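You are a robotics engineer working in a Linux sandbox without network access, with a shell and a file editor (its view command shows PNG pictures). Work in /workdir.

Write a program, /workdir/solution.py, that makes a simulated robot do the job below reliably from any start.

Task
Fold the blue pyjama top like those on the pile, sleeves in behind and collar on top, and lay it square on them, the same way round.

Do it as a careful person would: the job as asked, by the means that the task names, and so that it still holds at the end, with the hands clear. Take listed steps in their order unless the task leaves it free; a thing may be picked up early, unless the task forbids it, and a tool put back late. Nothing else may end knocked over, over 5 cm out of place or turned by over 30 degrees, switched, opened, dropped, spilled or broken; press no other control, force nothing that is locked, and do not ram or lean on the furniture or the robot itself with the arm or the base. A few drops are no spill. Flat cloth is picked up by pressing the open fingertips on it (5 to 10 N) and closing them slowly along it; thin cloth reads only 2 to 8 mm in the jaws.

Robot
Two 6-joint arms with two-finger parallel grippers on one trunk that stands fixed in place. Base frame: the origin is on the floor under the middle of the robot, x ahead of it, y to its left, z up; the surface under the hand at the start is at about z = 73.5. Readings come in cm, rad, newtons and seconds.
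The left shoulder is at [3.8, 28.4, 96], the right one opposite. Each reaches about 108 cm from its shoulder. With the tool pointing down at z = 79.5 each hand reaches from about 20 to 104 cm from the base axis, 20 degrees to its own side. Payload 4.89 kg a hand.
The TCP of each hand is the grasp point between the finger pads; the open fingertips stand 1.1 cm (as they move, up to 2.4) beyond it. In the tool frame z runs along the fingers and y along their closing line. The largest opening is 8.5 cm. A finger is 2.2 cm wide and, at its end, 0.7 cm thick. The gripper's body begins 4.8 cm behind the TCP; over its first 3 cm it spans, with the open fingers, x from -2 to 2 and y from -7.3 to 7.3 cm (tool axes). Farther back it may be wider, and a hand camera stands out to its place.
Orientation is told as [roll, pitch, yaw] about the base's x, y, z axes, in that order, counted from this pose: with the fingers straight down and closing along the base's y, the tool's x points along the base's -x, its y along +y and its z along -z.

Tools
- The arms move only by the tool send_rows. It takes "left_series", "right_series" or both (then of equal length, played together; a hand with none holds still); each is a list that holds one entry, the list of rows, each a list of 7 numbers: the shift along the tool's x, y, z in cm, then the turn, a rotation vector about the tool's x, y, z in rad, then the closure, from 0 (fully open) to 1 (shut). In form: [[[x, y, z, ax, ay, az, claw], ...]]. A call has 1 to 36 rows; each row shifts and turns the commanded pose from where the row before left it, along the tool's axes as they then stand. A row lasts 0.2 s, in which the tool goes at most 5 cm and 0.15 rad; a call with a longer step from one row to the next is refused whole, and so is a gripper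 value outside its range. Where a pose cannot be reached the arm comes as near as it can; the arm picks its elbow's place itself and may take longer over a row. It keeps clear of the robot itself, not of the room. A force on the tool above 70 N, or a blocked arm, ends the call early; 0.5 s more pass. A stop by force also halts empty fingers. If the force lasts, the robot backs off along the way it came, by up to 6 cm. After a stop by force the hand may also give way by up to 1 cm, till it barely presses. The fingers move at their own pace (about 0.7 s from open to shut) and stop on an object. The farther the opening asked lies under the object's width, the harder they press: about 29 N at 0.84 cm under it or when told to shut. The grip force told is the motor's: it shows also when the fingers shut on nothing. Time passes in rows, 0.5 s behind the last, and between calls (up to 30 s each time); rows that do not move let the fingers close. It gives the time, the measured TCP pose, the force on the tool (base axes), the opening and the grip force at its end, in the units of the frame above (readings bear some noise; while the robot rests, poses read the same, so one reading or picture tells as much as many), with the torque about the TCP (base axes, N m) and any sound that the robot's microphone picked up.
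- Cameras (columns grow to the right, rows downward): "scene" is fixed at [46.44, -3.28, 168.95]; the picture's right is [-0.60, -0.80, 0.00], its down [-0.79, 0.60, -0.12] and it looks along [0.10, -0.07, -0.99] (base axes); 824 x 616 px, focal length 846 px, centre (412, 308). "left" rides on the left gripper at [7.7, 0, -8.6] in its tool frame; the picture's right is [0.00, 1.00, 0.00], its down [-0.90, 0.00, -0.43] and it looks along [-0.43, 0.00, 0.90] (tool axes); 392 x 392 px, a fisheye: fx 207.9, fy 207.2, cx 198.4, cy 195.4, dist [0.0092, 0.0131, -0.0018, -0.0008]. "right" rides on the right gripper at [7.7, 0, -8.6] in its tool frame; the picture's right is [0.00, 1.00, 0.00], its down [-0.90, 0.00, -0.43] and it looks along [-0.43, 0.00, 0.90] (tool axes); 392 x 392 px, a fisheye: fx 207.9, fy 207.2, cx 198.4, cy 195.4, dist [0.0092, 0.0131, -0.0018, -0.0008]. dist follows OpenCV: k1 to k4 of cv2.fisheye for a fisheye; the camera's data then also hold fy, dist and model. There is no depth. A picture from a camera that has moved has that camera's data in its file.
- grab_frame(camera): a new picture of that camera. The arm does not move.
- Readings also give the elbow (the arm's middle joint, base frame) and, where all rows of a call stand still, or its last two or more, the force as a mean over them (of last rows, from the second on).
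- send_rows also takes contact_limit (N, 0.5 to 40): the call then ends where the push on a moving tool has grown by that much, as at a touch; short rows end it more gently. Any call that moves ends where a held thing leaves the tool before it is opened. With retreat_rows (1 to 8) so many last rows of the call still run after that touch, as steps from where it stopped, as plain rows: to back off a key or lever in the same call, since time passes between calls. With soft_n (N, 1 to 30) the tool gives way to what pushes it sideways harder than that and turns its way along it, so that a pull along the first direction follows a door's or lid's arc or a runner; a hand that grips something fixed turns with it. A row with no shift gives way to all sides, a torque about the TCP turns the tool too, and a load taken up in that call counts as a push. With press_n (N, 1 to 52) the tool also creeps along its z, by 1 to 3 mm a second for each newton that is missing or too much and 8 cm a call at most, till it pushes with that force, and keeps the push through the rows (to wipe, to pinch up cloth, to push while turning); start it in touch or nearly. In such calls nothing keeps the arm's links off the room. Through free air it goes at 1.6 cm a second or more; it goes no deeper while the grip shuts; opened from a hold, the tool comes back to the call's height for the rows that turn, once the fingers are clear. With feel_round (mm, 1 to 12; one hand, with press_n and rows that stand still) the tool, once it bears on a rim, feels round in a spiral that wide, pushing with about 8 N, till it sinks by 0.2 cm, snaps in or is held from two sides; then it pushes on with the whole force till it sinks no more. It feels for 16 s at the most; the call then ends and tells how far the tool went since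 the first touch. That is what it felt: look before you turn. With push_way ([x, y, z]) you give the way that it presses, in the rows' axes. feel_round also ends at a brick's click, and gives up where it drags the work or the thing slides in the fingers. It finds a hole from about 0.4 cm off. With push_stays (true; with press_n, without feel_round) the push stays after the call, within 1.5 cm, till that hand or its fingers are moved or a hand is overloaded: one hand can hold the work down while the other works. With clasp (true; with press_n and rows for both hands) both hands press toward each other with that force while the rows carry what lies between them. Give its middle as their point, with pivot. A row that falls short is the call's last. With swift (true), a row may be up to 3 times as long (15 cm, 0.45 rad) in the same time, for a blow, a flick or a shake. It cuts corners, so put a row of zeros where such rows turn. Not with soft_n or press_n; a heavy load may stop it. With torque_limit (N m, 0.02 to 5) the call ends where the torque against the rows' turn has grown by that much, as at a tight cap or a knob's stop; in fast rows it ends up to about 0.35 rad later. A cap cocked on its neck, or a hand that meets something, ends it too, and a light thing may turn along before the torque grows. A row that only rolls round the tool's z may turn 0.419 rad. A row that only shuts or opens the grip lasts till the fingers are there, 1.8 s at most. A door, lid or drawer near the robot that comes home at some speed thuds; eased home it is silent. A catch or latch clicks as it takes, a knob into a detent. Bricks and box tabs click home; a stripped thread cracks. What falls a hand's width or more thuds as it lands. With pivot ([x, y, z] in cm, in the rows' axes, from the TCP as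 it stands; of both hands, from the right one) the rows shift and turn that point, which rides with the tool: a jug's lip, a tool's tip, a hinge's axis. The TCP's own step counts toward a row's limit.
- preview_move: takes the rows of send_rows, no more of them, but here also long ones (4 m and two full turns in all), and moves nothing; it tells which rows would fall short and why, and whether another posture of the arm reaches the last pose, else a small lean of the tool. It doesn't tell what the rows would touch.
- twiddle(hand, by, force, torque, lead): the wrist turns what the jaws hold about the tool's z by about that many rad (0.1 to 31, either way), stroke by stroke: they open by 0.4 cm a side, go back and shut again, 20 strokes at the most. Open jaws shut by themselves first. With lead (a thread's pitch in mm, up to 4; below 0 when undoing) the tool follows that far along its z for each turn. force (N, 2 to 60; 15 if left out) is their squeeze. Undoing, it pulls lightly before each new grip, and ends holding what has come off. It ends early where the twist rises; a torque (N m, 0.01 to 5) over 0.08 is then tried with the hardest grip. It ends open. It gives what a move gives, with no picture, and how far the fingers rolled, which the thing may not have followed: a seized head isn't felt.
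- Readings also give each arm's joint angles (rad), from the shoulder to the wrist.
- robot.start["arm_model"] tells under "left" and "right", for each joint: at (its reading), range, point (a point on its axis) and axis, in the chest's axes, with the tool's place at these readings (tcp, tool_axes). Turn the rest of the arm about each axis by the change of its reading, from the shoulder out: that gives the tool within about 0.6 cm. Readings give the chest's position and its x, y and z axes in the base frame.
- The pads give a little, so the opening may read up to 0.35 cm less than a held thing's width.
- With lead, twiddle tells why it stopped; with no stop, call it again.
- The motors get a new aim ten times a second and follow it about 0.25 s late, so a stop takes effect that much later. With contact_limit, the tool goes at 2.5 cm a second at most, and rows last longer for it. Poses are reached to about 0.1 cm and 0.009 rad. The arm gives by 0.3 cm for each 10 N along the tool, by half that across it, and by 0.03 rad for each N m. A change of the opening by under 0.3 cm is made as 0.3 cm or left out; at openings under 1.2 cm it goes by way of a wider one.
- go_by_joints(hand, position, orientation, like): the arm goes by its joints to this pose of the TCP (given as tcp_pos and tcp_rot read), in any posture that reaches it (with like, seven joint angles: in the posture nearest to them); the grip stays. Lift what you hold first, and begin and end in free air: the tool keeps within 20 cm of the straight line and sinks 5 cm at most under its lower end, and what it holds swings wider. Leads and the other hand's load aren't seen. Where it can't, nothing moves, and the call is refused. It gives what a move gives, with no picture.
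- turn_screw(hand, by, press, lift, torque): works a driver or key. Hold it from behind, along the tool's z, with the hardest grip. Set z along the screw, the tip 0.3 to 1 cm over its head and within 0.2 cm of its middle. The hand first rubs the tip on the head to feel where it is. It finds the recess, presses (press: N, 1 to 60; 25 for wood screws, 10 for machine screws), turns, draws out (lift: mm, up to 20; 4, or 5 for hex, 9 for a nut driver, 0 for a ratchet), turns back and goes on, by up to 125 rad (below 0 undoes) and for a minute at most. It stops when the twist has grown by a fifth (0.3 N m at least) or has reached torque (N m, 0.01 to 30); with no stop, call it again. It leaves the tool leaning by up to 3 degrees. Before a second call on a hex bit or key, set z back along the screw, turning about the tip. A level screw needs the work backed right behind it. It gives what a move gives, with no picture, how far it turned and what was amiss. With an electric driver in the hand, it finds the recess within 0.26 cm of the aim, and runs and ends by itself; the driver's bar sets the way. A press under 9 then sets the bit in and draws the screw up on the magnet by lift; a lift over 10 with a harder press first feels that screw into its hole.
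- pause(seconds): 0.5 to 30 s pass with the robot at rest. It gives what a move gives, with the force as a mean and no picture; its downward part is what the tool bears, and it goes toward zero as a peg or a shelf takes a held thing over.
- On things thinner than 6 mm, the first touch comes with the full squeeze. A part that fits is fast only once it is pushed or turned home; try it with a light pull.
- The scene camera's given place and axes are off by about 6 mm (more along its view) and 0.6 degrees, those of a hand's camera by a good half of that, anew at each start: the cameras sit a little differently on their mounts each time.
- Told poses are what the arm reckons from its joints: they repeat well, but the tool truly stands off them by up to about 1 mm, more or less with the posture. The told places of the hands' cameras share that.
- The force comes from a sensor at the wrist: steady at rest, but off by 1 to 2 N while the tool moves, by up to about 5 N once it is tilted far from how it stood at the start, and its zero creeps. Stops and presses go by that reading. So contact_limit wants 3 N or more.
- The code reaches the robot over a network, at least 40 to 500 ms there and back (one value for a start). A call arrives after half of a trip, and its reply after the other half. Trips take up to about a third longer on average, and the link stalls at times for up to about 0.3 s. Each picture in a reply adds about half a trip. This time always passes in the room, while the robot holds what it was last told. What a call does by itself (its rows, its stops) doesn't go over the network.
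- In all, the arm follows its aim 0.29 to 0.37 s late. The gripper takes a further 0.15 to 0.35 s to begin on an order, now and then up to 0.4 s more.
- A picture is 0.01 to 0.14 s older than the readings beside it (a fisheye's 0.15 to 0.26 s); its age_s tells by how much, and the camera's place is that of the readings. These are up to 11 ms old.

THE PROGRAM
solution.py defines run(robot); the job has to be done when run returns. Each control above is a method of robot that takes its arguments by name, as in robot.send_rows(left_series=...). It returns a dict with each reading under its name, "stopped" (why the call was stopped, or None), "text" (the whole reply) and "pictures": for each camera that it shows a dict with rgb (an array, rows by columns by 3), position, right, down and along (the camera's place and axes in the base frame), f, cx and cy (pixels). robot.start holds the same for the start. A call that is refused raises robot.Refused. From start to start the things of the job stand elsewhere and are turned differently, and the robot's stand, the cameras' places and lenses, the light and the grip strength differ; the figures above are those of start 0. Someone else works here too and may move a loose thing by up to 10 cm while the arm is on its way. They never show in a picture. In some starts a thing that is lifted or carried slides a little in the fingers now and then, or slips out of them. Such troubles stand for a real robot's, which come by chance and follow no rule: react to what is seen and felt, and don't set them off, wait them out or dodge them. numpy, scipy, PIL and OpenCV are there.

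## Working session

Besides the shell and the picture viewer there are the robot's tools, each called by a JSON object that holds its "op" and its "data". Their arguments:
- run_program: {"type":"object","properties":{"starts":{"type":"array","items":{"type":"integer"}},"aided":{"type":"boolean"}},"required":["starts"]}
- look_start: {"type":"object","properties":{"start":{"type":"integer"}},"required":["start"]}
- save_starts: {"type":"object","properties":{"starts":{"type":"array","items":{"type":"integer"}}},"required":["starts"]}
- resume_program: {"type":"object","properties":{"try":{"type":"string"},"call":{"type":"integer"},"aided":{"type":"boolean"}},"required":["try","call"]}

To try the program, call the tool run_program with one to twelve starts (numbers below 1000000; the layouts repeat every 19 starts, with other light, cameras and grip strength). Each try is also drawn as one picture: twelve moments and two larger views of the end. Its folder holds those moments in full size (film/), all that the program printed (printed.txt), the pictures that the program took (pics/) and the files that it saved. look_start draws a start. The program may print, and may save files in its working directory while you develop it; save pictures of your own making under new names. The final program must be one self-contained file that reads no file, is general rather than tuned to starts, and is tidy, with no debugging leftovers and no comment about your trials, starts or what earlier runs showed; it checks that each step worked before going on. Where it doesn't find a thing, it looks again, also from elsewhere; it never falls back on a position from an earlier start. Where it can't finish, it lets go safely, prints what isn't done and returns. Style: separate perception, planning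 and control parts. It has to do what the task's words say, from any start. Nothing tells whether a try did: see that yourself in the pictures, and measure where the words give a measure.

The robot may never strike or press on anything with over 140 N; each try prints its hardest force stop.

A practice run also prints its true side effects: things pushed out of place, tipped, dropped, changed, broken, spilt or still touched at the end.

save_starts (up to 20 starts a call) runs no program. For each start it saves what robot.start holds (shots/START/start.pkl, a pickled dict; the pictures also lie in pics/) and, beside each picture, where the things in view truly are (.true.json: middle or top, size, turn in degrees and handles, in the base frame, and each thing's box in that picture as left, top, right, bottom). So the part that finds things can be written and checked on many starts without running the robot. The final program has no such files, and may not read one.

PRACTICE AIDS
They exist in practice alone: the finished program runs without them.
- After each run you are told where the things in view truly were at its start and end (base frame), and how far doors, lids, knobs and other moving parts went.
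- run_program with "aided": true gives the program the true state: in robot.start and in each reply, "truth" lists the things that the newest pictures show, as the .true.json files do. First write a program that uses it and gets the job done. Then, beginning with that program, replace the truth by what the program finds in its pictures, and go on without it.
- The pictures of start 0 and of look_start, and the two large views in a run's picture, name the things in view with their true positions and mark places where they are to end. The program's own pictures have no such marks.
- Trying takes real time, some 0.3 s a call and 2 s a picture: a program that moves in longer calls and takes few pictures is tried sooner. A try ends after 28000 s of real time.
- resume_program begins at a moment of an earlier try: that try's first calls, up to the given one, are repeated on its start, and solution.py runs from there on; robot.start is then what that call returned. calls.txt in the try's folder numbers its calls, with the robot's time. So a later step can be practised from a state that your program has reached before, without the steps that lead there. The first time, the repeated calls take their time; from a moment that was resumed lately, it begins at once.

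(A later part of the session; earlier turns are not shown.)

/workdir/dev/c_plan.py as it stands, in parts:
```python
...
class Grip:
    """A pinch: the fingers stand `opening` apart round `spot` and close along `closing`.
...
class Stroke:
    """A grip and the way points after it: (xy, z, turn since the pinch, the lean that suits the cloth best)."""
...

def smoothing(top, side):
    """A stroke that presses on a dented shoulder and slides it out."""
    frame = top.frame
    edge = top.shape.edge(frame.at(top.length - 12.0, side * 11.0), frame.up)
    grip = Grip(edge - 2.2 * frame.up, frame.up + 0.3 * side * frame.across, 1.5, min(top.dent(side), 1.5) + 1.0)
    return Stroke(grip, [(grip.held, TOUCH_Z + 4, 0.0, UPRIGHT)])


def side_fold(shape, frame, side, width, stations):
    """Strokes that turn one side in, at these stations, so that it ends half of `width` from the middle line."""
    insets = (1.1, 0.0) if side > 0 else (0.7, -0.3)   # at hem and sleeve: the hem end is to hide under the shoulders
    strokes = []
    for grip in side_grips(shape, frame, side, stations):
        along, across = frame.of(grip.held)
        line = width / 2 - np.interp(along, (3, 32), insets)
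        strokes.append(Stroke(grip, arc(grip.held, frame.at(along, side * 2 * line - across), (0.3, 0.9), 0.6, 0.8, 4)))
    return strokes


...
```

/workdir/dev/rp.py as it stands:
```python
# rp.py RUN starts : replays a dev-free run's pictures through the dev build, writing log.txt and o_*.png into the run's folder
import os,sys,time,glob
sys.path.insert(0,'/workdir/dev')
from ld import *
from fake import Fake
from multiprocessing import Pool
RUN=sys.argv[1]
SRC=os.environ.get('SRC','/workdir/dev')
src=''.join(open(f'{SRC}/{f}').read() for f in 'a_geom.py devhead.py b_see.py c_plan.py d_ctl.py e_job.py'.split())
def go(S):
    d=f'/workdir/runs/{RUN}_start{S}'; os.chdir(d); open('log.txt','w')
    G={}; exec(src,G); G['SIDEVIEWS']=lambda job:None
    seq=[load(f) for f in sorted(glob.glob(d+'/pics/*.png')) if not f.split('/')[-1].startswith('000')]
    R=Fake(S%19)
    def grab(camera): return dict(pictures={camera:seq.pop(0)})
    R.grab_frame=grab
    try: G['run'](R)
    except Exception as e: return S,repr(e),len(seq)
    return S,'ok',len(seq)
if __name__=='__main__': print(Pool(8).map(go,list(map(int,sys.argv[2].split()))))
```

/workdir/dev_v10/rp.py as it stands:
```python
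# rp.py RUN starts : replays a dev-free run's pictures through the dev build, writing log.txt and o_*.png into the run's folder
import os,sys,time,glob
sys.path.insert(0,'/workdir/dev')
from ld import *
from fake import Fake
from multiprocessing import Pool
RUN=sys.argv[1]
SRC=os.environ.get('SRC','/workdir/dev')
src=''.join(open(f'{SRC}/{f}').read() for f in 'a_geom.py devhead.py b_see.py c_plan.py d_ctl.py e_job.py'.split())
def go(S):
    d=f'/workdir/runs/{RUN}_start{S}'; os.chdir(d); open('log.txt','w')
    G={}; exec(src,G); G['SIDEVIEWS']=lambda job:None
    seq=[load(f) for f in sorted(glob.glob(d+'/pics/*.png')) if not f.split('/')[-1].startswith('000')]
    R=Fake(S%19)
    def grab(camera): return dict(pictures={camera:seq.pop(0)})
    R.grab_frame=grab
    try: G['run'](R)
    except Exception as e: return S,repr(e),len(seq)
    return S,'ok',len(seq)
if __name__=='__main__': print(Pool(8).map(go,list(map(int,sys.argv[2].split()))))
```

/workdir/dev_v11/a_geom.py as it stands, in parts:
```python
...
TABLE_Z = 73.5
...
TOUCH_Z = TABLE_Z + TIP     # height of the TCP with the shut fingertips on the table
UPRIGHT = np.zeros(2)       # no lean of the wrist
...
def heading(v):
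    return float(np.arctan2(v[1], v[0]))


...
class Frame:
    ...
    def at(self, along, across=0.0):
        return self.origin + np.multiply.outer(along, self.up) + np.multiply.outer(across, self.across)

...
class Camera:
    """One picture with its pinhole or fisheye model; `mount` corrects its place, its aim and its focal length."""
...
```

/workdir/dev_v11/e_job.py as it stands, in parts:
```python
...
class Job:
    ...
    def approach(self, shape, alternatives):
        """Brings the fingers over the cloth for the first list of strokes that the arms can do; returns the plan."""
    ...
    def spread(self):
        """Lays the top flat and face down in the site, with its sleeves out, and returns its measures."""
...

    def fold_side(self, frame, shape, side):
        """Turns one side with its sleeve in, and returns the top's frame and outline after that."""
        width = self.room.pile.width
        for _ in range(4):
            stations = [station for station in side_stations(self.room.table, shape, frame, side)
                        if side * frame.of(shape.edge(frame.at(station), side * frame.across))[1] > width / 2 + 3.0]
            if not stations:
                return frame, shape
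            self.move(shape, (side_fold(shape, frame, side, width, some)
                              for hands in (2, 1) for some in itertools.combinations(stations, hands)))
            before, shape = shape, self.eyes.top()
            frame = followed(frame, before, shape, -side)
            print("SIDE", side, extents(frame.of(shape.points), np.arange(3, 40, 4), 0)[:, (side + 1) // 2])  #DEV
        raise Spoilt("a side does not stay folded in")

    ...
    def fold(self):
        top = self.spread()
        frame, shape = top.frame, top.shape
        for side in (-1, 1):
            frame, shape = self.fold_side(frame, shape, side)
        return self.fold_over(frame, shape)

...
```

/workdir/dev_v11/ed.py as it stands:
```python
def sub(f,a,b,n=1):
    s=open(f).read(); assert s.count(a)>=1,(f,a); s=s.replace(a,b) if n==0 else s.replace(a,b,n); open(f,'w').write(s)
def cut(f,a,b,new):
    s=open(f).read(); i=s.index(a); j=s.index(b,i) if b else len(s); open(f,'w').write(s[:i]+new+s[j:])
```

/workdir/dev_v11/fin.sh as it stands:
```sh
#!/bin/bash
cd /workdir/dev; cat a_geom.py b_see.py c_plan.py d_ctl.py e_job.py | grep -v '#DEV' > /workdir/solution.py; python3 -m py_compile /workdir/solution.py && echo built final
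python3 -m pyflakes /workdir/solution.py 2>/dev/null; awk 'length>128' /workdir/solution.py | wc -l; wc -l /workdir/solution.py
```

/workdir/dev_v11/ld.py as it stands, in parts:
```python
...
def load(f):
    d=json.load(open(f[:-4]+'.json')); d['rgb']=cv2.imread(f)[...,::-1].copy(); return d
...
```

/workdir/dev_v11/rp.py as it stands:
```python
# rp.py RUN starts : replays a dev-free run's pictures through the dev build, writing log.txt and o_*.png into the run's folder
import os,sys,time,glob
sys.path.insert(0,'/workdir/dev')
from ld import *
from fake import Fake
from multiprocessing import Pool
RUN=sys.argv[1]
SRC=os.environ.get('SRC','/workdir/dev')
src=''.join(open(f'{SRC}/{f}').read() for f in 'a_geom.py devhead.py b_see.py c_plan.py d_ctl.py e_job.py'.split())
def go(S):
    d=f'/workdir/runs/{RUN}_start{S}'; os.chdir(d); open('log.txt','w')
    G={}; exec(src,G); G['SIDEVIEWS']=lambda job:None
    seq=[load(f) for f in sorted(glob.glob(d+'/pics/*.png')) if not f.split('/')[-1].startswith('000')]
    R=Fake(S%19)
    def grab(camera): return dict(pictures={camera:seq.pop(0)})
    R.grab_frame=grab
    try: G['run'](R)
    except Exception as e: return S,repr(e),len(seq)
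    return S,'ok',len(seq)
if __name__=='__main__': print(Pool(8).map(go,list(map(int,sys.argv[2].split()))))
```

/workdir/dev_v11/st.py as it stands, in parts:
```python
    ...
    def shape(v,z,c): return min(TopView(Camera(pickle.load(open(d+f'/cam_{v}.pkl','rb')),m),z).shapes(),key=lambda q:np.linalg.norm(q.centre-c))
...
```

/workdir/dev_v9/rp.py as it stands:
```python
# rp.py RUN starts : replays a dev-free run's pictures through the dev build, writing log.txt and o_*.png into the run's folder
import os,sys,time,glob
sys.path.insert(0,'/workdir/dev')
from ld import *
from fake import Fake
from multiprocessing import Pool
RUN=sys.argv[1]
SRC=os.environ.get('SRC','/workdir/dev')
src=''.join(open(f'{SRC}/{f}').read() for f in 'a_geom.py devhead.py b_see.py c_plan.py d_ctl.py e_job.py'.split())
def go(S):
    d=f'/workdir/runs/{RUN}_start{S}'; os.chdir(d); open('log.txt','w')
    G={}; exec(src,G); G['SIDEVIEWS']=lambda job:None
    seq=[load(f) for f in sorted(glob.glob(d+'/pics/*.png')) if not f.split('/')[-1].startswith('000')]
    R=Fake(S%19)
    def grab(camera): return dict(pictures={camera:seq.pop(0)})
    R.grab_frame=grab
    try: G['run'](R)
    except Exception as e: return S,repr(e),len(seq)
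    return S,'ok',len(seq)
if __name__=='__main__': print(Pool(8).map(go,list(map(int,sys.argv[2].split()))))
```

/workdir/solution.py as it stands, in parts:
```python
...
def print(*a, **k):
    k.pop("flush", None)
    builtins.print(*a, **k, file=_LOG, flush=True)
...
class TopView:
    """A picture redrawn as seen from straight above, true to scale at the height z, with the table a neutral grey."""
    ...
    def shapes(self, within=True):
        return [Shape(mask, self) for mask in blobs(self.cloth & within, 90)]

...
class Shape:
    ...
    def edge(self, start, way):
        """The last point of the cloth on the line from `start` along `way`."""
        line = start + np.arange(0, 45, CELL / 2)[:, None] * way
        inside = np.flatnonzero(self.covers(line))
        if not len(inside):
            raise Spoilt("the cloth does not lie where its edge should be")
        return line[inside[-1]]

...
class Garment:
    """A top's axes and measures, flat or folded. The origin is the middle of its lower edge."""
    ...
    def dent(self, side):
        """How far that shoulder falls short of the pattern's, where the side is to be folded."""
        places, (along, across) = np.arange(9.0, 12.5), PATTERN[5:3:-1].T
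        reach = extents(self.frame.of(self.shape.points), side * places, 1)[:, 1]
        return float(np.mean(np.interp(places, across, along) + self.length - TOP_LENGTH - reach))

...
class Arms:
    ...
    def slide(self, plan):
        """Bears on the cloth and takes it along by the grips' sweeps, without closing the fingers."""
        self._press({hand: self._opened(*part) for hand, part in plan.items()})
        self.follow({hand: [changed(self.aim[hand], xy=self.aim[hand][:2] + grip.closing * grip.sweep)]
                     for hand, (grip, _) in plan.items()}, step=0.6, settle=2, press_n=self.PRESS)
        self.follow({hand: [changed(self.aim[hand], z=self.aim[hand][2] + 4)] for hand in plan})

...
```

View /workdir/v/a.jpg

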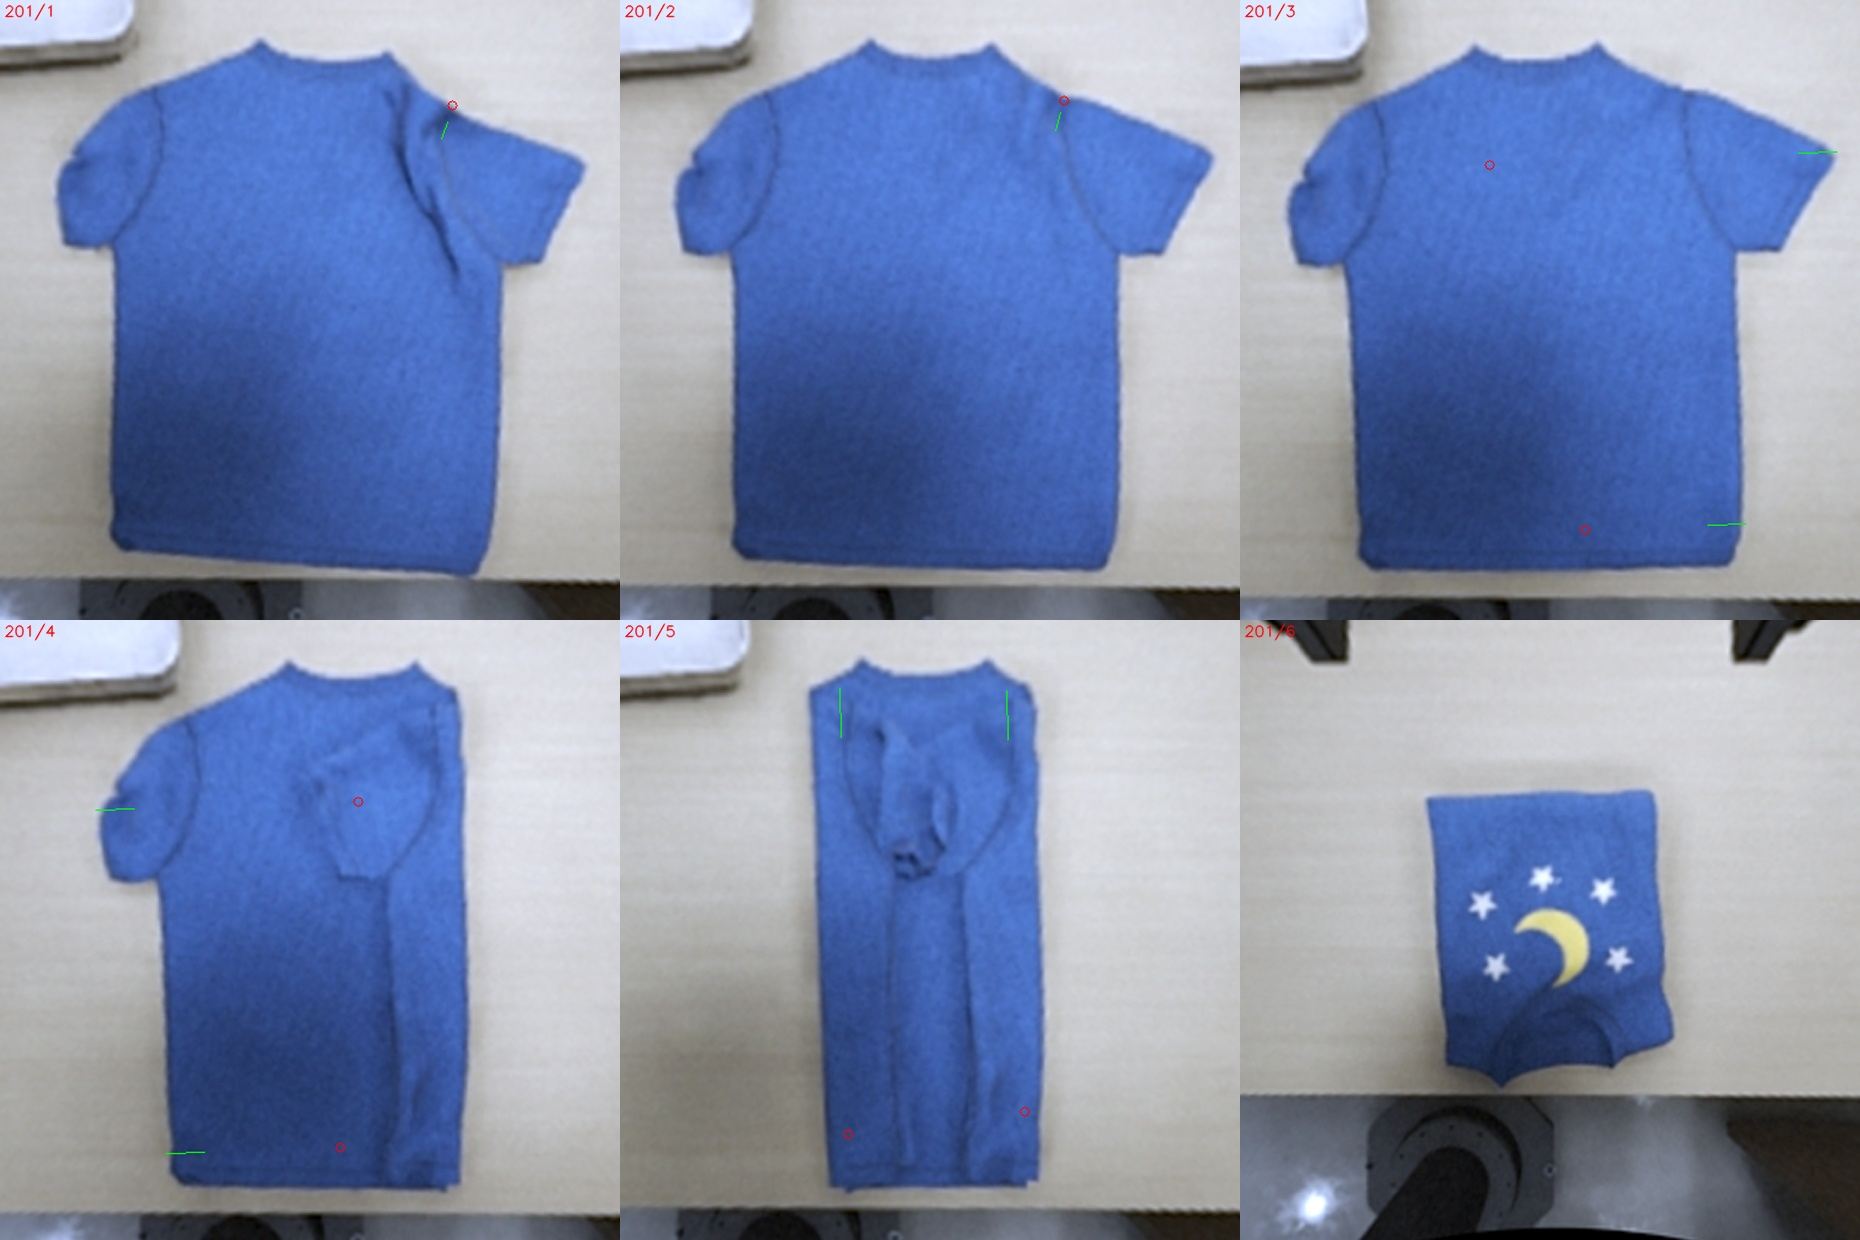

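```bash
cd /workdir/dev; cat > e12.py <<'E'
from ed import *
cut('c_plan.py','def smoothing(top, side):','def side_fold(shape','''def smoothing(top, side):
    """A stroke that presses on a dented shoulder and slides it out, away from the top's middle so as not to turn it."""
    frame = top.frame
    spot = top.shape.edge(frame.at(top.length - 12.0, side * 11.0), frame.up) - 2.4 * frame.up
    grip = Grip(spot, spot - top.shape.centre, 1.5, min(top.dent(side), 1.5) + 1.2)
    return Stroke(grip, [(grip.held, TOUCH_Z + 4, 0.0, UPRIGHT)])


''')
sub('e_job.py','''    def fold_side(self''','''    def smooth_shoulders(self, top):
        """Slides out the dent that lifting a shoulder may leave, and returns the top as it then lies."""
        for least in (0.15, 0.45, 0.6):
            side = max((-1, 1), key=top.dent)
            print("DENT %.2f %.2f" % (top.dent(-1), top.dent(1)), top.frame.origin, "%.3f" % heading(top.frame.up))  #DEV
            if top.dent(side) < least:
                break
            try:
                self.arms.slide(self.approach(top.shape, [[smoothing(top, side)]]))
            except (Missed, OutOfReach) as reason:
                print("Could not smooth a shoulder: %s." % reason)
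            top = Garment(self.eyes.top(), top.frame.up, 22.0)
        return top

    def fold_side(self''')
sub('e_job.py','''        top = self.spread()
''','''        top = self.smooth_shoulders(self.spread())
''')
E
PYTHONPATH=. python3 e12.py; ./fin.sh; sed -n 24,50p a_geom.py
cat > dn2.py <<'E'
import pickle,numpy as np,re,os
G={}; exec(open('/workdir/solution.py').read(),G); globals().update({k:G[k] for k in 'Frame Camera direction TopView Garment TABLE_Z'.split()})
def go(r):
    o,u,L=r['fr']; sh=min(TopView(Camera(pickle.load(open(r['d']+f'/cam_{r["v"]}.pkl','rb')),r['m']),TABLE_Z+.3).shapes(),key=lambda q:np.linalg.norm(q.centre-o-21*u))
    g=Garment(sh,u,22.0); return r['s'],g.dent(-1),g.dent(1),r['tips'][1][1],r['pack'][0],r['pack'][1]
if __name__=='__main__':
    from multiprocessing import Pool
    R=np.array(Pool(8).map(go,pickle.load(open('/tmp/dn.pkl','rb')))); np.set_printoptions(precision=2,suppress=True,linewidth=200)
    print(R[np.argsort(-R[:,1])][:24]); print('left',np.sort(R[:,2])[::-1][:12]); print('left tips',np.sort(R[:,3]))
E
python3 dn2.py
python3 - <<'E'
import glob,re,numpy as np
num=lambda l:[float(x) for x in re.findall(r'-?\d+\.?\d*(?:e-?\d+)?',l)]
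R=[]
for d in sorted(glob.glob('/workdir/runs/02[2-8]_start*/log.txt')):
    fl=None; tz=None; side=0; pk=None
    for l in open(d):
        if l.startswith('FLAT') and not side: fl=num(l)
        if l.startswith('SIDE '): side=1
        if l.startswith('TRUE pile') and tz is None: tz=num(l)[-1]
    if fl and tz: R.append((fl[-3],-fl[-1],tz))
R=np.array(sorted(R)); print(len(R)); np.set_printoptions(precision=1,suppress=True,linewidth=200); print(R.T)
E
```

```text
built final
0
1665 /workdir/solution.py


class Trouble(Exception):
    """A step did not work out."""


class Missed(Trouble):
    """The cloth was not taken up, so the step can be tried again."""


class Spoilt(Trouble):
    """The cloth slipped or came to lie badly, so it has to be spread anew."""


class OutOfReach(Spoilt):
    """The cloth lies where the arms cannot do the next step."""


class Hidden(Spoilt):
    """The loose top is nowhere to be seen on the table."""


# --------------------------------------------------------------------------- geometry

def unit(v):
    return np.asarray(v, float) / max(np.linalg.norm(v), 1e-9)

[[201.     1.11  -0.53  21.09   4.12   1.45]
 [227.     0.92  -0.15  22.93   2.81   2.38]
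 [224.     0.74   0.05  23.89   3.58   2.41]
 [212.     0.65  -0.22  22.65   2.71   1.91]
 [199.     0.51  -0.5   22.75   2.86   1.85]
 [210.     0.49  -0.41  21.23   2.88   1.44]
 [175.     0.44   0.22  23.22   2.03   2.  ]
 [215.     0.39  -0.29  21.45   2.57   2.06]
 [171.     0.3   -0.71  21.35   1.87   2.02]
 [208.     0.23  -0.12  24.28   3.45   2.89]
 [205.     0.21  -0.21  22.51   2.11   2.72]
 [185.     0.19  -0.75  21.57   3.03   2.08]
 [184.     0.17  -0.6   21.24   1.47   1.96]
 [180.     0.13  -0.39  22.82   2.07   1.89]
 [216.     0.11  -1.32  22.78   3.25   2.23]
 [209.     0.08  -0.46  20.3    2.67   1.78]
 [232.     0.08  -0.52  23.01   2.18   1.81]
 [179.     0.04  -0.74  21.08   3.19   2.55]
 [200.     0.01  -0.2   20.78   1.15   2.61]
 [165.    -0.03  -0.52  23.37   1.87   1.53]
 [202.    -0.04  -0.24  22.36   2.58   1.86]
 [198.    -0.08  -0.79  23.37   1.98   1.78]
 [181.    -0.09  -0.64  21.99   1.88   1.94]
 [177.    -0.13  -0.52  22.55   2.92   1.65]]
left [ 0.22  0.05  0.03 -0.12 -0.12 -0.15 -0.19 -0.2  -0.21 -0.22 -0.24 -0.25]
left tips [19.6  19.77 20.3  20.62 20.65 20.78 20.98 21.05 21.08 21.09 21.12 21.23 21.24 21.35 21.44 21.45 21.57 21.57 21.6  21.79 21.82 21.99 22.09 22.22 22.36 22.51 22.55 22.59 22.65 22.67 22.75 22.78 22.82
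 22.93 22.97 23.01 23.1  23.14 23.21 23.22 23.32 23.37 23.37 23.61 23.62 23.74 23.89 23.94 23.99 24.28]
58
[[19.5 19.6 19.8 19.9 19.9 20.4 20.5 20.6 20.8 20.8 21.  21.  21.1 21.2 21.3 21.4 21.4 21.5 21.7 21.7 21.8 21.9 21.9 22.  22.  22.  22.1 22.3 22.3 22.6 22.7 22.7 22.8 22.9 23.1 23.1 23.1 23.1 23.1
  23.2 23.2 23.3 23.4 23.4 23.4 23.5 23.5 23.7 23.7 23.8 23.9 23.9 24.  24.  24.1 24.4 24.4 24.5]
 [20.9 22.8 24.2 23.3 24.3 24.6 24.3 23.1 24.  24.6 24.6 23.4 24.9 24.9 24.8 24.1 25.1 24.4 24.  23.  23.8 22.7 24.  24.6 24.8 23.8 24.9 24.4 22.  25.2 22.6 24.3 25.4 25.2 23.2 23.7 25.  25.3 25.
  21.8 17.9 23.4 23.8 23.9 24.7 24.8 23.1 25.3 24.3 23.8 19.6 22.  21.8 25.  24.  23.5 24.4 19.2]
 [81.3 81.2 81.1 81.1 81.  81.3 81.1 81.2 81.2 80.9 81.3 81.5 80.9 81.  80.8 81.5 80.9 81.4 81.2 81.5 81.2 81.4 81.  81.2 81.  81.2 80.9 81.3 81.1 80.9 81.  81.1 81.5 81.1 80.8 81.8 80.7 80.9 81.
  81.7 81.4 80.7 81.  81.3 81.6 81.1 82.2 81.2 81.6 81.3 81.2 81.3 81.1 81.1 81.  80.9 81.1 81.6]]
```

```bash
cd /workdir; cp solution.py sol_032.py; diff sol_029.py solution.py
```

```text
433a434,439
>     def dent(self, side):
>         """How far that shoulder falls short of the pattern's, where the side is to be folded."""
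>         places, (along, across) = np.arange(9.0, 12.5), PATTERN[5:3:-1].T
>         reach = extents(self.frame.of(self.shape.points), side * places, 1)[:, 1]
>         return float(np.mean(np.interp(places, across, along) + self.length - TOP_LENGTH - reach))
> 
947a954,961
> def smoothing(top, side):
>     """A stroke that presses on a dented shoulder and slides it out, away from the top's middle so as not to turn it."""
>     frame = top.frame
>     spot = top.shape.edge(frame.at(top.length - 12.0, side * 11.0), frame.up) - 2.4 * frame.up
>     grip = Grip(spot, spot - top.shape.centre, 1.5, min(top.dent(side), 1.5) + 1.2)
>     return Stroke(grip, [(grip.held, TOUCH_Z + 4, 0.0, UPRIGHT)])
> 
> 
1523a1538,1550
>     def smooth_shoulders(self, top):
>         """Slides out the dent that lifting a shoulder may leave, and returns the top as it then lies."""
>         for least in (0.15, 0.45, 0.6):
>             side = max((-1, 1), key=top.dent)
>             if top.dent(side) < least:
>                 break
>             try:
>                 self.arms.slide(self.approach(top.shape, [[smoothing(top, side)]]))
>             except (Missed, OutOfReach) as reason:
>                 print("Could not smooth a shoulder: %s." % reason)
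>             top = Garment(self.eyes.top(), top.frame.up, 22.0)
>         return top
> 
1566c1593
<         top = self.spread()
---
>         top = self.smooth_shoulders(self.spread())
```

{"op": "run_program", "data": {"starts": [201,224,227,212,199,210,175,215,208,205,185,216], "aided": false}}

```text
start 201: the program ran to its end; ended at 316 s after 114 calls; force stops 0; side effects: none; picture: runs/032_start201/film.png
truly, at the start (base frame, cm): blue pyjama top middle [53.5, -12.6, 77.0], its own corners (two of the hem, then the upper outer ends) [[55.3, -16.9, 73.8], [54.8, -12.7, 73.6], [59.3, -6.2, 73.6], [44.1, -17.2, 73.6]], the middle of its top edge [50.8, -7.8, 74.1], 21% lying open; folded pyjama top middle [63.2, -69.3, 76.6], turned -89.0 degrees; folded pyjama top middle [63.1, -68.9, 74.5], turned -91.0 degrees; laundry tub middle [88.7, 9.0, 75.7], turned -86.0 degrees
truly, at the end (base frame, cm): blue pyjama top middle [62.1, -69.2, 79.0], its own corners (two of the hem, then the upper outer ends) [[69.5, -64.6, 78.5], [68.8, -72.4, 78.9], [63.0, -68.9, 78.6], [67.2, -72.6, 79.6]], the middle of its top edge [73.9, -68.4, 77.8], 29% lying open

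start 224: the program ran to its end; ended at 270 s after 118 calls; force stops 0; side effects: none; picture: runs/032_start224/film.png
truly, at the start (base frame, cm): blue pyjama top middle [64.7, -24.5, 77.0], its own corners (two of the hem, then the upper outer ends) [[66.6, -28.7, 73.8], [66.0, -24.6, 73.6], [70.0, -17.9, 73.6], [55.5, -29.7, 73.6]], the middle of its top edge [61.6, -19.9, 74.1], 20% lying open; folded pyjama top middle [65.5, -72.1, 76.6], turned -105.0 degrees; folded pyjama top middle [65.3, -71.9, 74.5], turned -107.0 degrees
truly, at the end (base frame, cm): blue pyjama top middle [64.6, -71.8, 78.9], its own corners (two of the hem, then the upper outer ends) [[73.2, -71.1, 78.9], [69.9, -77.3, 78.5], [66.9, -73.6, 78.2], [68.1, -75.3, 79.7]], the middle of its top edge [76.4, -72.8, 77.8], 30% lying open
truly, parts that move: front half of the grey paperback book turns from 0 (shut) to 180 (open) degrees: -0 at the start, -0 to -0 on the way, -0 at the end; cover of the grey paperback book turns from 0 (shut) to 180 (open) degrees: -0 at the start, -0 to -0 on the way, -0 at the end

start 227: the program ran to its end; ended at 362 s after 134 calls; force stops 0; side effects: none; picture: runs/032_start227/film.png
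truly, at the start (base frame, cm): blue pyjama top middle [60.8, -42.9, 77.0], its own corners (two of the hem, then the upper outer ends) [[60.8, -47.6, 73.8], [62.0, -43.6, 73.6], [68.5, -39.2, 73.6], [50.4, -43.7, 73.6]], the middle of its top edge [60.0, -37.5, 74.1], 21% lying open
truly, at the end (base frame, cm): blue pyjama top middle [69.3, -94.5, 78.9], its own corners (two of the hem, then the upper outer ends) [[74.8, -89.0, 78.2], [74.8, -98.2, 78.4], [74.6, -91.8, 78.7], [74.8, -97.6, 79.2]], the middle of its top edge [81.6, -94.3, 77.8], 32% lying open
truly, parts that move: cover of the grey paperback book turns from 0 (shut) to 180 (open) degrees: -0 at the start, -0 to -0 on the way, -0 at the end; front half of the grey paperback book turns from 0 (shut) to 180 (open) degrees: -0 at the start, -0 to -0 on the way, -0 at the end
Trying again: an arm did not get to its place.

start 212: the program ran to its end; ended at 288 s after 119 calls; force stops 0; side effects: none; picture: runs/032_start212/film.png
truly, at the start (base frame, cm): blue pyjama top middle [51.9, -14.5, 77.0], its own corners (two of the hem, then the upper outer ends) [[54.2, -18.4, 73.8], [53.2, -14.4, 73.6], [56.6, -7.3, 73.6], [43.3, -20.4, 73.6]], the middle of its top edge [48.4, -10.2, 74.1], 21% lying open; folded pyjama top middle [50.8, -60.9, 76.6], turned -88.0 degrees; folded pyjama top middle [50.7, -60.6, 74.5], turned -91.0 degrees; cover of the grey paperback book middle [83.0, 37.0, 106.9], turned to -0.0 degrees (shut 0.0, open 180.0); front half of the grey paperback book middle [83.0, 37.0, 106.4], turned to -0.0 degrees (shut 0.0, open 180.0); grey paperback book middle [83.0, 37.0, 105.5], turned -84.0 degrees; laundry tub middle [83.7, 4.0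, 75.7], turned -86.0 degrees
truly, at the end (base frame, cm): blue pyjama top middle [50.7, -61.6, 78.8], its own corners (two of the hem, then the upper outer ends) [[57.9, -59.2, 78.5], [57.8, -63.7, 78.5], [54.3, -56.5, 78.6], [55.9, -65.3, 79.2]], the middle of its top edge [62.3, -63.5, 77.8], 29% lying open; folded pyjama top middle [50.8, -61.0, 76.6], turned -88.0 degrees
truly, parts that move: cover of the grey paperback book turns from 0 (shut) to 180 (open) degrees: -0 at the start, -0 to -0 on the way, -0 at the end; front half of the grey paperback book turns from 0 (shut) to 180 (open) degrees: -0 at the start, -0 to -0 on the way, -0 at the end

start 199: the program ran to its end; ended at 425 s after 164 calls; force stops 0; side effects: none; picture: runs/032_start199/film.png
truly, at the start (base frame, cm): blue pyjama top middle [48.9, -7.7, 77.0], its own corners (two of the hem, then the upper outer ends) [[50.5, -12.1, 73.8], [50.2, -7.9, 73.6], [54.9, -1.6, 73.6], [39.4, -11.9, 73.6]], the middle of its top edge [46.3, -2.8, 74.2], 20% lying open; folded pyjama top middle [56.1, -63.2, 76.6], turned -108.0 degrees; folded pyjama top middle [55.9, -62.7, 74.5], turned -111.0 degrees; laundry tub middle [78.7, 9.0, 75.7], turned -86.0 degrees; cover of the grey paperback book middle [78.0, 42.0, 106.9], turned to -0.0 degrees (shut 0.0, open 180.0); front half of the grey paperback book middle [78.0, 42.0, 106.4], turned to -0.0 degrees (shut 0.0, open 180.0); grey paperback book middle [78.0, 42.0, 105.5], turned -84.0 degrees
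truly, at the end (base frame, cm): blue pyjama top middle [54.7, -62.8, 78.9], its own corners (two of the hem, then the upper outer ends) [[62.9, -60.7, 78.5], [59.8, -67.7, 78.6], [60.0, -64.1, 79.2], [57.2, -65.2, 79.5]], the middle of its top edge [66.0, -66.0, 77.8], 30% lying open; cover of the grey paperback book middle [78.0, 42.0, 106.9], turned to -0.0 degrees (shut 0.0, open 180.0); front half of the grey paperback book middle [78.0, 42.0, 106.4], turned to -0.0 degrees (shut 0.0, open 180.0); grey paperback book middle [78.0, 42.0, 105.5], turned -84.0 degrees
truly, parts that move: cover of the grey paperback book turns from 0 (shut) to 180 (open) degrees: -0 at the start, -0 to -0 on the way, -0 at the end; front half of the grey paperback book turns from 0 (shut) to 180 (open) degrees: -0 at the start, -0 to -0 on the way, -0 at the end

start 210: the program ran to its end; ended at 260 s after 109 calls; force stops 0; side effects: none; picture: runs/032_start210/film.png
truly, at the start (base frame, cm): blue pyjama top middle [52.8, -21.9, 77.0], its own corners (two of the hem, then the upper outer ends) [[54.0, -26.3, 73.8], [54.1, -22.2, 73.6], [59.3, -16.3, 73.6], [42.9, -25.3, 73.6]], the middle of its top edge [50.6, -16.8, 74.2], 21% lying open; laundry tub middle [83.7, 4.0, 75.7], turned -86.0 degrees; grey paperback book middle [83.0, 37.0, 105.5], turned -84.0 degrees; front half of the grey paperback book middle [83.0, 37.0, 106.4], turned to -0.0 degrees (shut 0.0, open 180.0); cover of the grey paperback book middle [83.0, 37.0, 106.9], turned to -0.0 degrees (shut 0.0, open 180.0); folded pyjama top middle [45.9, -68.9, 76.6], turned -99.0 degrees; folded pyjama top middle [45.7, -69.1, 74.5], turned -101.0 degrees
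truly, at the end (base frame, cm): blue pyjama top middle [45.1, -68.4, 78.9], its own corners (two of the hem, then the upper outer ends) [[52.8, -65.5, 78.6], [51.3, -71.0, 78.5], [46.2, -69.9, 78.3], [49.6, -71.0, 79.4]], the middle of its top edge [57.1, -70.2, 77.8], 31% lying open
truly, parts that move: front half of the grey paperback book turns from 0 (shut) to 180 (open) degrees: -0 at the start, -0 to -0 on the way, -0 at the end; cover of the grey paperback book turns from 0 (shut) to 180 (open) degrees: -0 at the start, -0 to -0 on the way, -0 at the end

start 175: the program ran to its end; ended at 274 s after 119 calls; force stops 0; side effects: none; picture: runs/032_start175/film.png
truly, at the start (base frame, cm): blue pyjama top middle [45.9, -20.6, 77.0], its own corners (two of the hem, then the upper outer ends) [[47.4, -25.0, 73.8], [47.2, -20.9, 73.6], [52.1, -14.7, 73.6], [36.2, -24.5, 73.6]], the middle of its top edge [43.5, -15.7, 74.2], 21% lying open; folded pyjama top middle [46.7, -79.8, 76.6], turned -60.0 degrees; folded pyjama top middle [46.3, -79.9, 74.5], turned -62.0 degrees
truly, at the end (base frame, cm): blue pyjama top middle [45.3, -80.3, 78.9], its own corners (two of the hem, then the upper outer ends) [[49.3, -74.3, 78.6], [51.6, -79.0, 78.4], [48.8, -81.8, 78.5], [52.0, -80.4, 79.6]], the middle of its top edge [56.5, -74.5, 77.8], 30% lying open; cover of the grey paperback book middle [78.0, 32.0, 106.9], turned to -0.0 degrees (shut 0.0, open 180.0); front half of the grey paperback book middle [78.0, 32.0, 106.4], turned to -0.0 degrees (shut 0.0, open 180.0); grey paperback book middle [78.0, 32.0, 105.5], turned -84.0 degrees
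truly, parts that move: cover of the grey paperback book turns from 0 (shut) to 180 (open) degrees: -0 at the start, -0 to -0 on the way, -0 at the end; front half of the grey paperback book turns from 0 (shut) to 180 (open) degrees: -0 at the start, -0 to -0 on the way, -0 at the end

start 215: the program ran to its end; ended at 313 s after 131 calls; force stops 0; side effects: none; picture: runs/032_start215/film.png
truly, at the start (base frame, cm): blue pyjama top middle [39.0, -4.5, 77.0], its own corners (two of the hem, then the upper outer ends) [[39.7, -9.1, 73.8], [40.2, -5.0, 73.6], [46.0, 0.3, 73.6], [28.8, -6.9, 73.6]], the middle of its top edge [37.3, 0.7, 74.2], 21% lying open; laundry tub middle [73.7, 14.0, 75.7], turned -86.0 degrees; grey paperback book middle [73.0, 47.0, 105.5], turned -84.0 degrees; front half of the grey paperback book middle [73.0, 47.0, 106.4], turned to -0.0 degrees (shut 0.0, open 180.0); cover of the grey paperback book middle [73.0, 47.0, 106.9], turned to -0.0 degrees (shut 0.0, open 180.0); folded pyjama top middle [39.9, -67.0, 76.6], turned -88.0 degrees; folded pyjama top middle [39.8, -66.6, 74.5], turned -91.0 degrees
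truly, at the end (base frame, cm): blue pyjama top middle [39.3, -67.4, 78.9], its own corners (two of the hem, then the upper outer ends) [[46.0, -64.4, 78.6], [46.2, -69.1, 78.6], [41.3, -66.9, 78.2], [43.8, -72.0, 79.2]], the middle of its top edge [51.6, -68.8, 77.5], 29% lying open; cover of the grey paperback book middle [73.0, 47.0, 106.9], turned to -0.0 degrees (shut 0.0, open 180.0); front half of the grey paperback book middle [73.0, 47.0, 106.4], turned to -0.0 degrees (shut 0.0, open 180.0); grey paperback book middle [73.0, 47.0, 105.5], turned -84.0 degrees
truly, parts that move: front half of the grey paperback book turns from 0 (shut) to 180 (open) degrees: -0 at the start, -0 to -0 on the way, -0 at the end; cover of the grey paperback book turns from 0 (shut) to 180 (open) degrees: -0 at the start, -0 to -0 on the way, -0 at the end

start 208: the program ran to its end; ended at 373 s after 137 calls; force stops 1, the hardest at 70 N; side effects: none; picture: runs/032_start208/film.png
truly, at the start (base frame, cm): blue pyjama top middle [60.8, -42.9, 77.0], its own corners (two of the hem, then the upper outer ends) [[60.8, -47.6, 73.8], [62.0, -43.6, 73.6], [68.5, -39.2, 73.6], [50.4, -43.7, 73.6]], the middle of its top edge [60.0, -37.5, 74.1], 21% lying open; grey paperback book middle [93.0, 17.0, 105.5], turned -84.0 degrees; front half of the grey paperback book middle [93.0, 17.0, 106.4], turned to -0.0 degrees (shut 0.0, open 180.0); cover of the grey paperback book middle [93.0, 17.0, 106.9], turned to -0.0 degrees (shut 0.0, open 180.0)
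truly, at the end (base frame, cm): blue pyjama top middle [68.2, -93.9, 78.9], its own corners (two of the hem, then the upper outer ends) [[73.9, -92.3, 78.3], [73.5, -96.5, 78.6], [71.9, -87.6, 78.8], [73.6, -97.0, 79.6]], the middle of its top edge [81.1, -92.7, 77.8], 30% lying open
truly, parts that move: front half of the grey paperback book turns from 0 (shut) to 180 (open) degrees: -0 at the start, -0 to -0 on the way, -0 at the end; cover of the grey paperback book turns from 0 (shut) to 180 (open) degrees: -0 at the start, -0 to -0 on the way, -0 at the end
A hand met something in its way.

start 205: the program ran to its end; ended at 294 s after 125 calls; force stops 0; side effects: none; picture: runs/032_start205/film.png
truly, at the start (base frame, cm): blue pyjama top middle [64.7, -24.5, 77.0], its own corners (two of the hem, then the upper outer ends) [[66.6, -28.7, 73.8], [66.0, -24.6, 73.6], [70.0, -17.9, 73.6], [55.5, -29.7, 73.6]], the middle of its top edge [61.6, -19.9, 74.1], 20% lying open; folded pyjama top middle [65.5, -72.1, 76.6], turned -105.0 degrees; folded pyjama top middle [65.3, -71.9, 74.5], turned -107.0 degrees
truly, at the end (base frame, cm): blue pyjama top middle [64.5, -71.8, 78.9], its own corners (two of the hem, then the upper outer ends) [[72.9, -70.0, 78.6], [68.5, -76.5, 79.0], [65.6, -73.5, 78.9], [68.6, -75.5, 79.8]], the middle of its top edge [75.6, -74.8, 77.8], 30% lying open
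truly, parts that move: front half of the grey paperback book turns from 0 (shut) to 180 (open) degrees: -0 at the start, -0 to -0 on the way, -0 at the end; cover of the grey paperback book turns from 0 (shut) to 180 (open) degrees: -0 at the start, -0 to -0 on the way, -0 at the end

start 185: the program ran to its end; ended at 267 s after 121 calls; force stops 0; side effects: none; picture: runs/032_start185/film.png
truly, at the start (base frame, cm): blue pyjama top middle [39.5, -2.9, 77.0], its own corners (two of the hem, then the upper outer ends) [[41.8, -6.9, 73.8], [40.8, -2.8, 73.6], [44.2, 4.3, 73.6], [30.9, -8.8, 73.6]], the middle of its top edge [36.0, 1.4, 74.2], 20% lying open; laundry tub middle [73.7, 14.0, 75.7], turned -86.0 degrees; grey paperback book middle [73.0, 47.0, 105.5], turned -84.0 degrees; front half of the grey paperback book middle [73.0, 47.0, 106.4], turned to -0.0 degrees (shut 0.0, open 180.0); cover of the grey paperback book middle [73.0, 47.0, 106.9], turned to -0.0 degrees (shut 0.0, open 180.0); folded pyjama top middle [41.6, -55.1, 76.6], turned -69.0 degrees; folded pyjama top middle [41.3, -54.7, 74.5], turned -72.0 degrees
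truly, at the end (base frame, cm): blue pyjama top middle [40.8, -55.7, 78.9], its own corners (two of the hem, then the upper outer ends) [[46.7, -50.2, 78.6], [47.5, -56.5, 78.4], [43.7, -59.3, 78.6], [47.1, -56.1, 80.0]], the middle of its top edge [52.1, -51.6, 77.8], 30% lying open; cover of the grey paperback book middle [73.0, 47.0, 106.9], turned to -0.0 degrees (shut 0.0, open 180.0); front half of the grey paperback book middle [73.0, 47.0, 106.4], turned to -0.0 degrees (shut 0.0, open 180.0); grey paperback book middle [73.0, 47.0, 105.5], turned -84.0 degrees; folded pyjama top middle [41.6, -55.1, 76.6], turned -69.0 degrees; folded pyjama top middle [41.3, -54.7, 74.5], turned -72.0 degrees
truly, parts that move: front half of the grey paperback book turns from 0 (shut) to 180 (open) degrees: -0 at the start, -0 to -0 on the way, -0 at the end; cover of the grey paperback book turns from 0 (shut) to 180 (open) degrees: -0 at the start, -0 to -0 on the way, -0 at the end

start 216: the program ran to its end; ended at 250 s after 114 calls; force stops 0; side effects: none; picture: runs/032_start216/film.png
truly, at the start (base frame, cm): blue pyjama top middle [56.4, -27.3, 77.0], its own corners (two of the hem, then the upper outer ends) [[56.7, -31.9, 73.8], [57.6, -27.8, 73.6], [63.7, -22.9, 73.6], [46.0, -28.9, 73.6]], the middle of its top edge [55.1, -21.9, 74.1], 21% lying open; folded pyjama top middle [53.9, -78.8, 76.6], turned -84.0 degrees; folded pyjama top middle [53.9, -78.1, 74.5], turned -87.0 degrees
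truly, at the end (base frame, cm): blue pyjama top middle [45.6, -27.6, 74.9], its own corners (two of the hem, then the upper outer ends) [[36.9, -29.0, 74.6], [39.5, -22.7, 74.9], [43.4, -29.5, 75.1], [42.4, -24.6, 75.0]], the middle of its top edge [34.9, -26.8, 73.7], 29% lying open
truly, parts that move: cover of the grey paperback book turns from 0 (shut) to 180 (open) degrees: -0 at the start, -0 to -0 on the way, -0 at the end; front half of the grey paperback book turns from 0 (shut) to 180 (open) degrees: -0 at the start, -0 to -0 on the way, -0 at the end
Starting over: an arm did not get to its place.
Starting over: an arm did not get to its place.
Not done: an arm did not get to its place.
```

```bash
cd /workdir/dev; ls ../runs/032_start216 ../runs/032_start216/pics; tail -40 ../runs/032_start216/calls.txt; S="201 224 227 212 199 210 175 215 208 205 185 216"; python3 rp.py 032 "$S"; for s in $S; do echo "== $s"; grep -h "DENT\|PACKET\|STACK\|CRAMP" ../runs/032_start$s/log.txt | cut -c1-160; done
```

```text
../runs/032_start216:
calls.txt
film
film.png
pics
printed.txt
solution.py

../runs/032_start216/pics:
000_left.json
000_left.png
000_right.json
000_right.png
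000_scene.json
000_scene.png
002_left.json
002_left.png
003_right.json
003_right.png
006_right.json
006_right.png
008_right.json
008_right.png
011_right.json
011_right.png
014_right.json
014_right.png
017_right.json
017_right.png
019_right.json
019_right.png
022_right.json
022_right.png
024_right.json
024_right.png
027_right.json
027_right.png
050_right.json
050_right.png
053_right.json
053_right.png
065_right.json
065_right.png
067_right.json
067_right.png
077_right.json
077_right.png
087_right.json
087_right.png
090_right.json
090_right.png
099_right.json
099_right.png
102_right.json
102_right.png
112_right.json
112_right.png
115_right.json
115_right.png
122_right.json
122_right.png
124_right.json
124_right.png
75 166.7 s send_rows
76 171.5 s send_rows
77 171.6 s grab_frame
78 176.8 s send_rows
79 176.9 s grab_frame
80 180.8 s send_rows
81 182.1 s send_rows
82 183.5 s send_rows
83 186.0 s send_rows
84 188.6 s send_rows
85 189.8 s send_rows
86 191.2 s send_rows
87 196.0 s send_rows
88 196.0 s grab_frame
89 200.9 s send_rows
90 201.0 s grab_frame
91 205.2 s send_rows
92 206.6 s send_rows
93 208.4 s send_rows
94 209.4 s send_rows
95 214.1 s send_rows
96 214.1 s grab_frame
97 221.0 s send_rows
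98 221.1 s grab_frame
99 225.0 s send_rows
100 226.6 s send_rows
101 227.9 s send_rows
102 230.9 s send_rows
103 236.0 s send_rows
104 237.9 s send_rows
105 239.3 s send_rows
106 240.5 s send_rows
107 242.3 s send_rows
108 243.3 s send_rows
109 244.3 s send_rows
110 245.3 s send_rows
111 246.3 s send_rows
112 247.7 s send_rows
113 248.7 s send_rows
114 249.7 s send_rows
[(201, 'ok', 0), (224, 'ok', 0), (227, 'ok', 0), (212, 'ok', 0), (199, 'ok', 0), (210, 'ok', 0), (175, 'ok', 0), (215, 'ok', 0), (208, 'ok', 0), (205, 'ok', 0), (185, 'ok', 0), (216, "IndexError('pop from empty list')", 0)]
== 201
DENT -0.22 -0.82 [ 35.59 -21.14] -0.039
PACKET [ 59.25 -22.31] 3.02 L 23.5 w 18.4 marks [10.84  0.5 ] []
STACK union [-11.95  -9.7 ] [11.86  9.95] ('miss 1.8', array([ 0.25, -1.06]), 'turn -3.7') over 0.6
== 224
DENT -0.48 -0.61 [ 38.6 -15.4] -0.013
CRAMP 0.9 [ 81.73 -16.73]
PACKET [ 64.87 -15.41] 3.12 L 23.5 w 19.4 marks [10.82  0.92] []
STACK union [-11.53  -9.95] [11.84 11.17] ('miss 0.6', array([ 0.3 , -0.57]), 'turn 0.3') over 1.9
== 227
DENT 0.67 -0.51 [ 38.73 -23.42] -0.013
DENT -0.27 -0.19 [ 38.8  -23.78] -0.016
PACKET [ 63.   -23.72] -3.01 L 24.4 w 18.4 marks [11.57 -0.11] []
STACK union [-11.65 -11.03] [12.13  9.45] ('miss 2.8', array([ 0.85, -1.69]), 'turn -4.8') over 1.6
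== 212
DENT 0.13 -0.81 [ 28.74 -16.64] -0.061
CRAMP 1.5 [ 71.42 -20.68]
PACKET [ 54.56 -18.54] 3.08 L 23.5 w 18.4 marks [10.63  0.1 ] []
STACK union [-11.13 -10.86] [11.69  8.85] ('miss 3.6', array([ 0.91, -1.91]), 'turn -7.7') over 1.5
== 199
DENT -0.29 -0.70 [ 29.57 -24.97] 0.123
PACKET [ 53.03 -21.78] -3.01 L 23.4 w 19.0 marks [11.    0.31] []
STACK union [-13.02  -9.36] [11.09 12.79] ('miss 2.2', array([-1.16,  0.57]), 'turn 6.1') over 3.4
STACK union [-12.14 -10.76] [10.98 10.02] ('miss 2.0', array([-0.18, -1.86]), 'turn 0.5') over 1.4
== 210
DENT -0.42 -0.74 [ 30.99 -24.85] -0.055
PACKET [ 55.4 -26.9] -3.14 L 23.6 w 18.8 marks [10.94  0.35] []
STACK union [-11.52  -9.91] [12.27 11.1 ] ('miss 0.8', array([ 0.1 , -0.59]), 'turn 1.0') over 1.8
== 175
DENT 0.03 -1.44 [ 25.23 -17.41] -0.014
CRAMP 2.8 [ 67.57 -19.25]
PACKET [ 50.82 -19.29] 3.08 L 24.0 w 18.6 marks [11.37 -0.06] []
STACK union [-12.35  -9.34] [11.78  9.92] ('miss 0.7', array([-0.15, -0.67]), 'turn 0.4') over 1.0
== 215
DENT -0.04 -0.24 [ 23.2  -18.48] 0.007
PACKET [ 51.53 -19.84] 3.06 L 23.6 w 17.7 marks [10.69  0.37] []
STACK union [-11.62 -10.5 ] [11.8  9.2] ('miss 3.6', array([ 0.5 , -1.99]), 'turn -7.4') over 1.1
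== 208
DENT 0.13 -1.34 [ 38.06 -20.67] -0.025
CRAMP 2.0 [ 81.49 -24.01]
PACKET [ 61.6  -21.54] 3.13 L 25.5 w 18.2 marks [12.04  0.93] []
STACK union [-12.72  -9.93] [12.12  9.5 ] ('miss 3.2', array([ 0.45, -1.59]), 'turn -7.2') over 1.3
== 205
DENT 0.90 -0.37 [ 38.45 -14.92] -0.057
DENT -0.33 -0.63 [ 38.87 -15.47] -0.055
CRAMP 2.3 [ 81.31 -19.39]
PACKET [ 65.64 -17.45] 3.11 L 23.4 w 18.2 marks [10.72 -0.08] []
STACK union [-11.66  -9.83] [11.34 10.14] ('miss 0.4', array([ 0.31, -0.19]), 'turn 0.3') over 0.8
== 185
DENT 1.16 -0.91 [ 23.59 -19.22] 0.070
DENT 0.37 -0.73 [ 24.01 -19.59] 0.090
PACKET [ 52.09 -18.19] -3.08 L 23.9 w 19.1 marks [10.78  0.91] []
STACK union [-11.99 -10.08] [11.81  9.56] ('miss 2.9', array([ 0.3 , -1.48]), 'turn -6.5') over 0.6
== 216
DENT -0.21 -0.46 [ 28.7  -25.32] -0.119
CRAMP 0.7 [ 71.23 -31.83]
```

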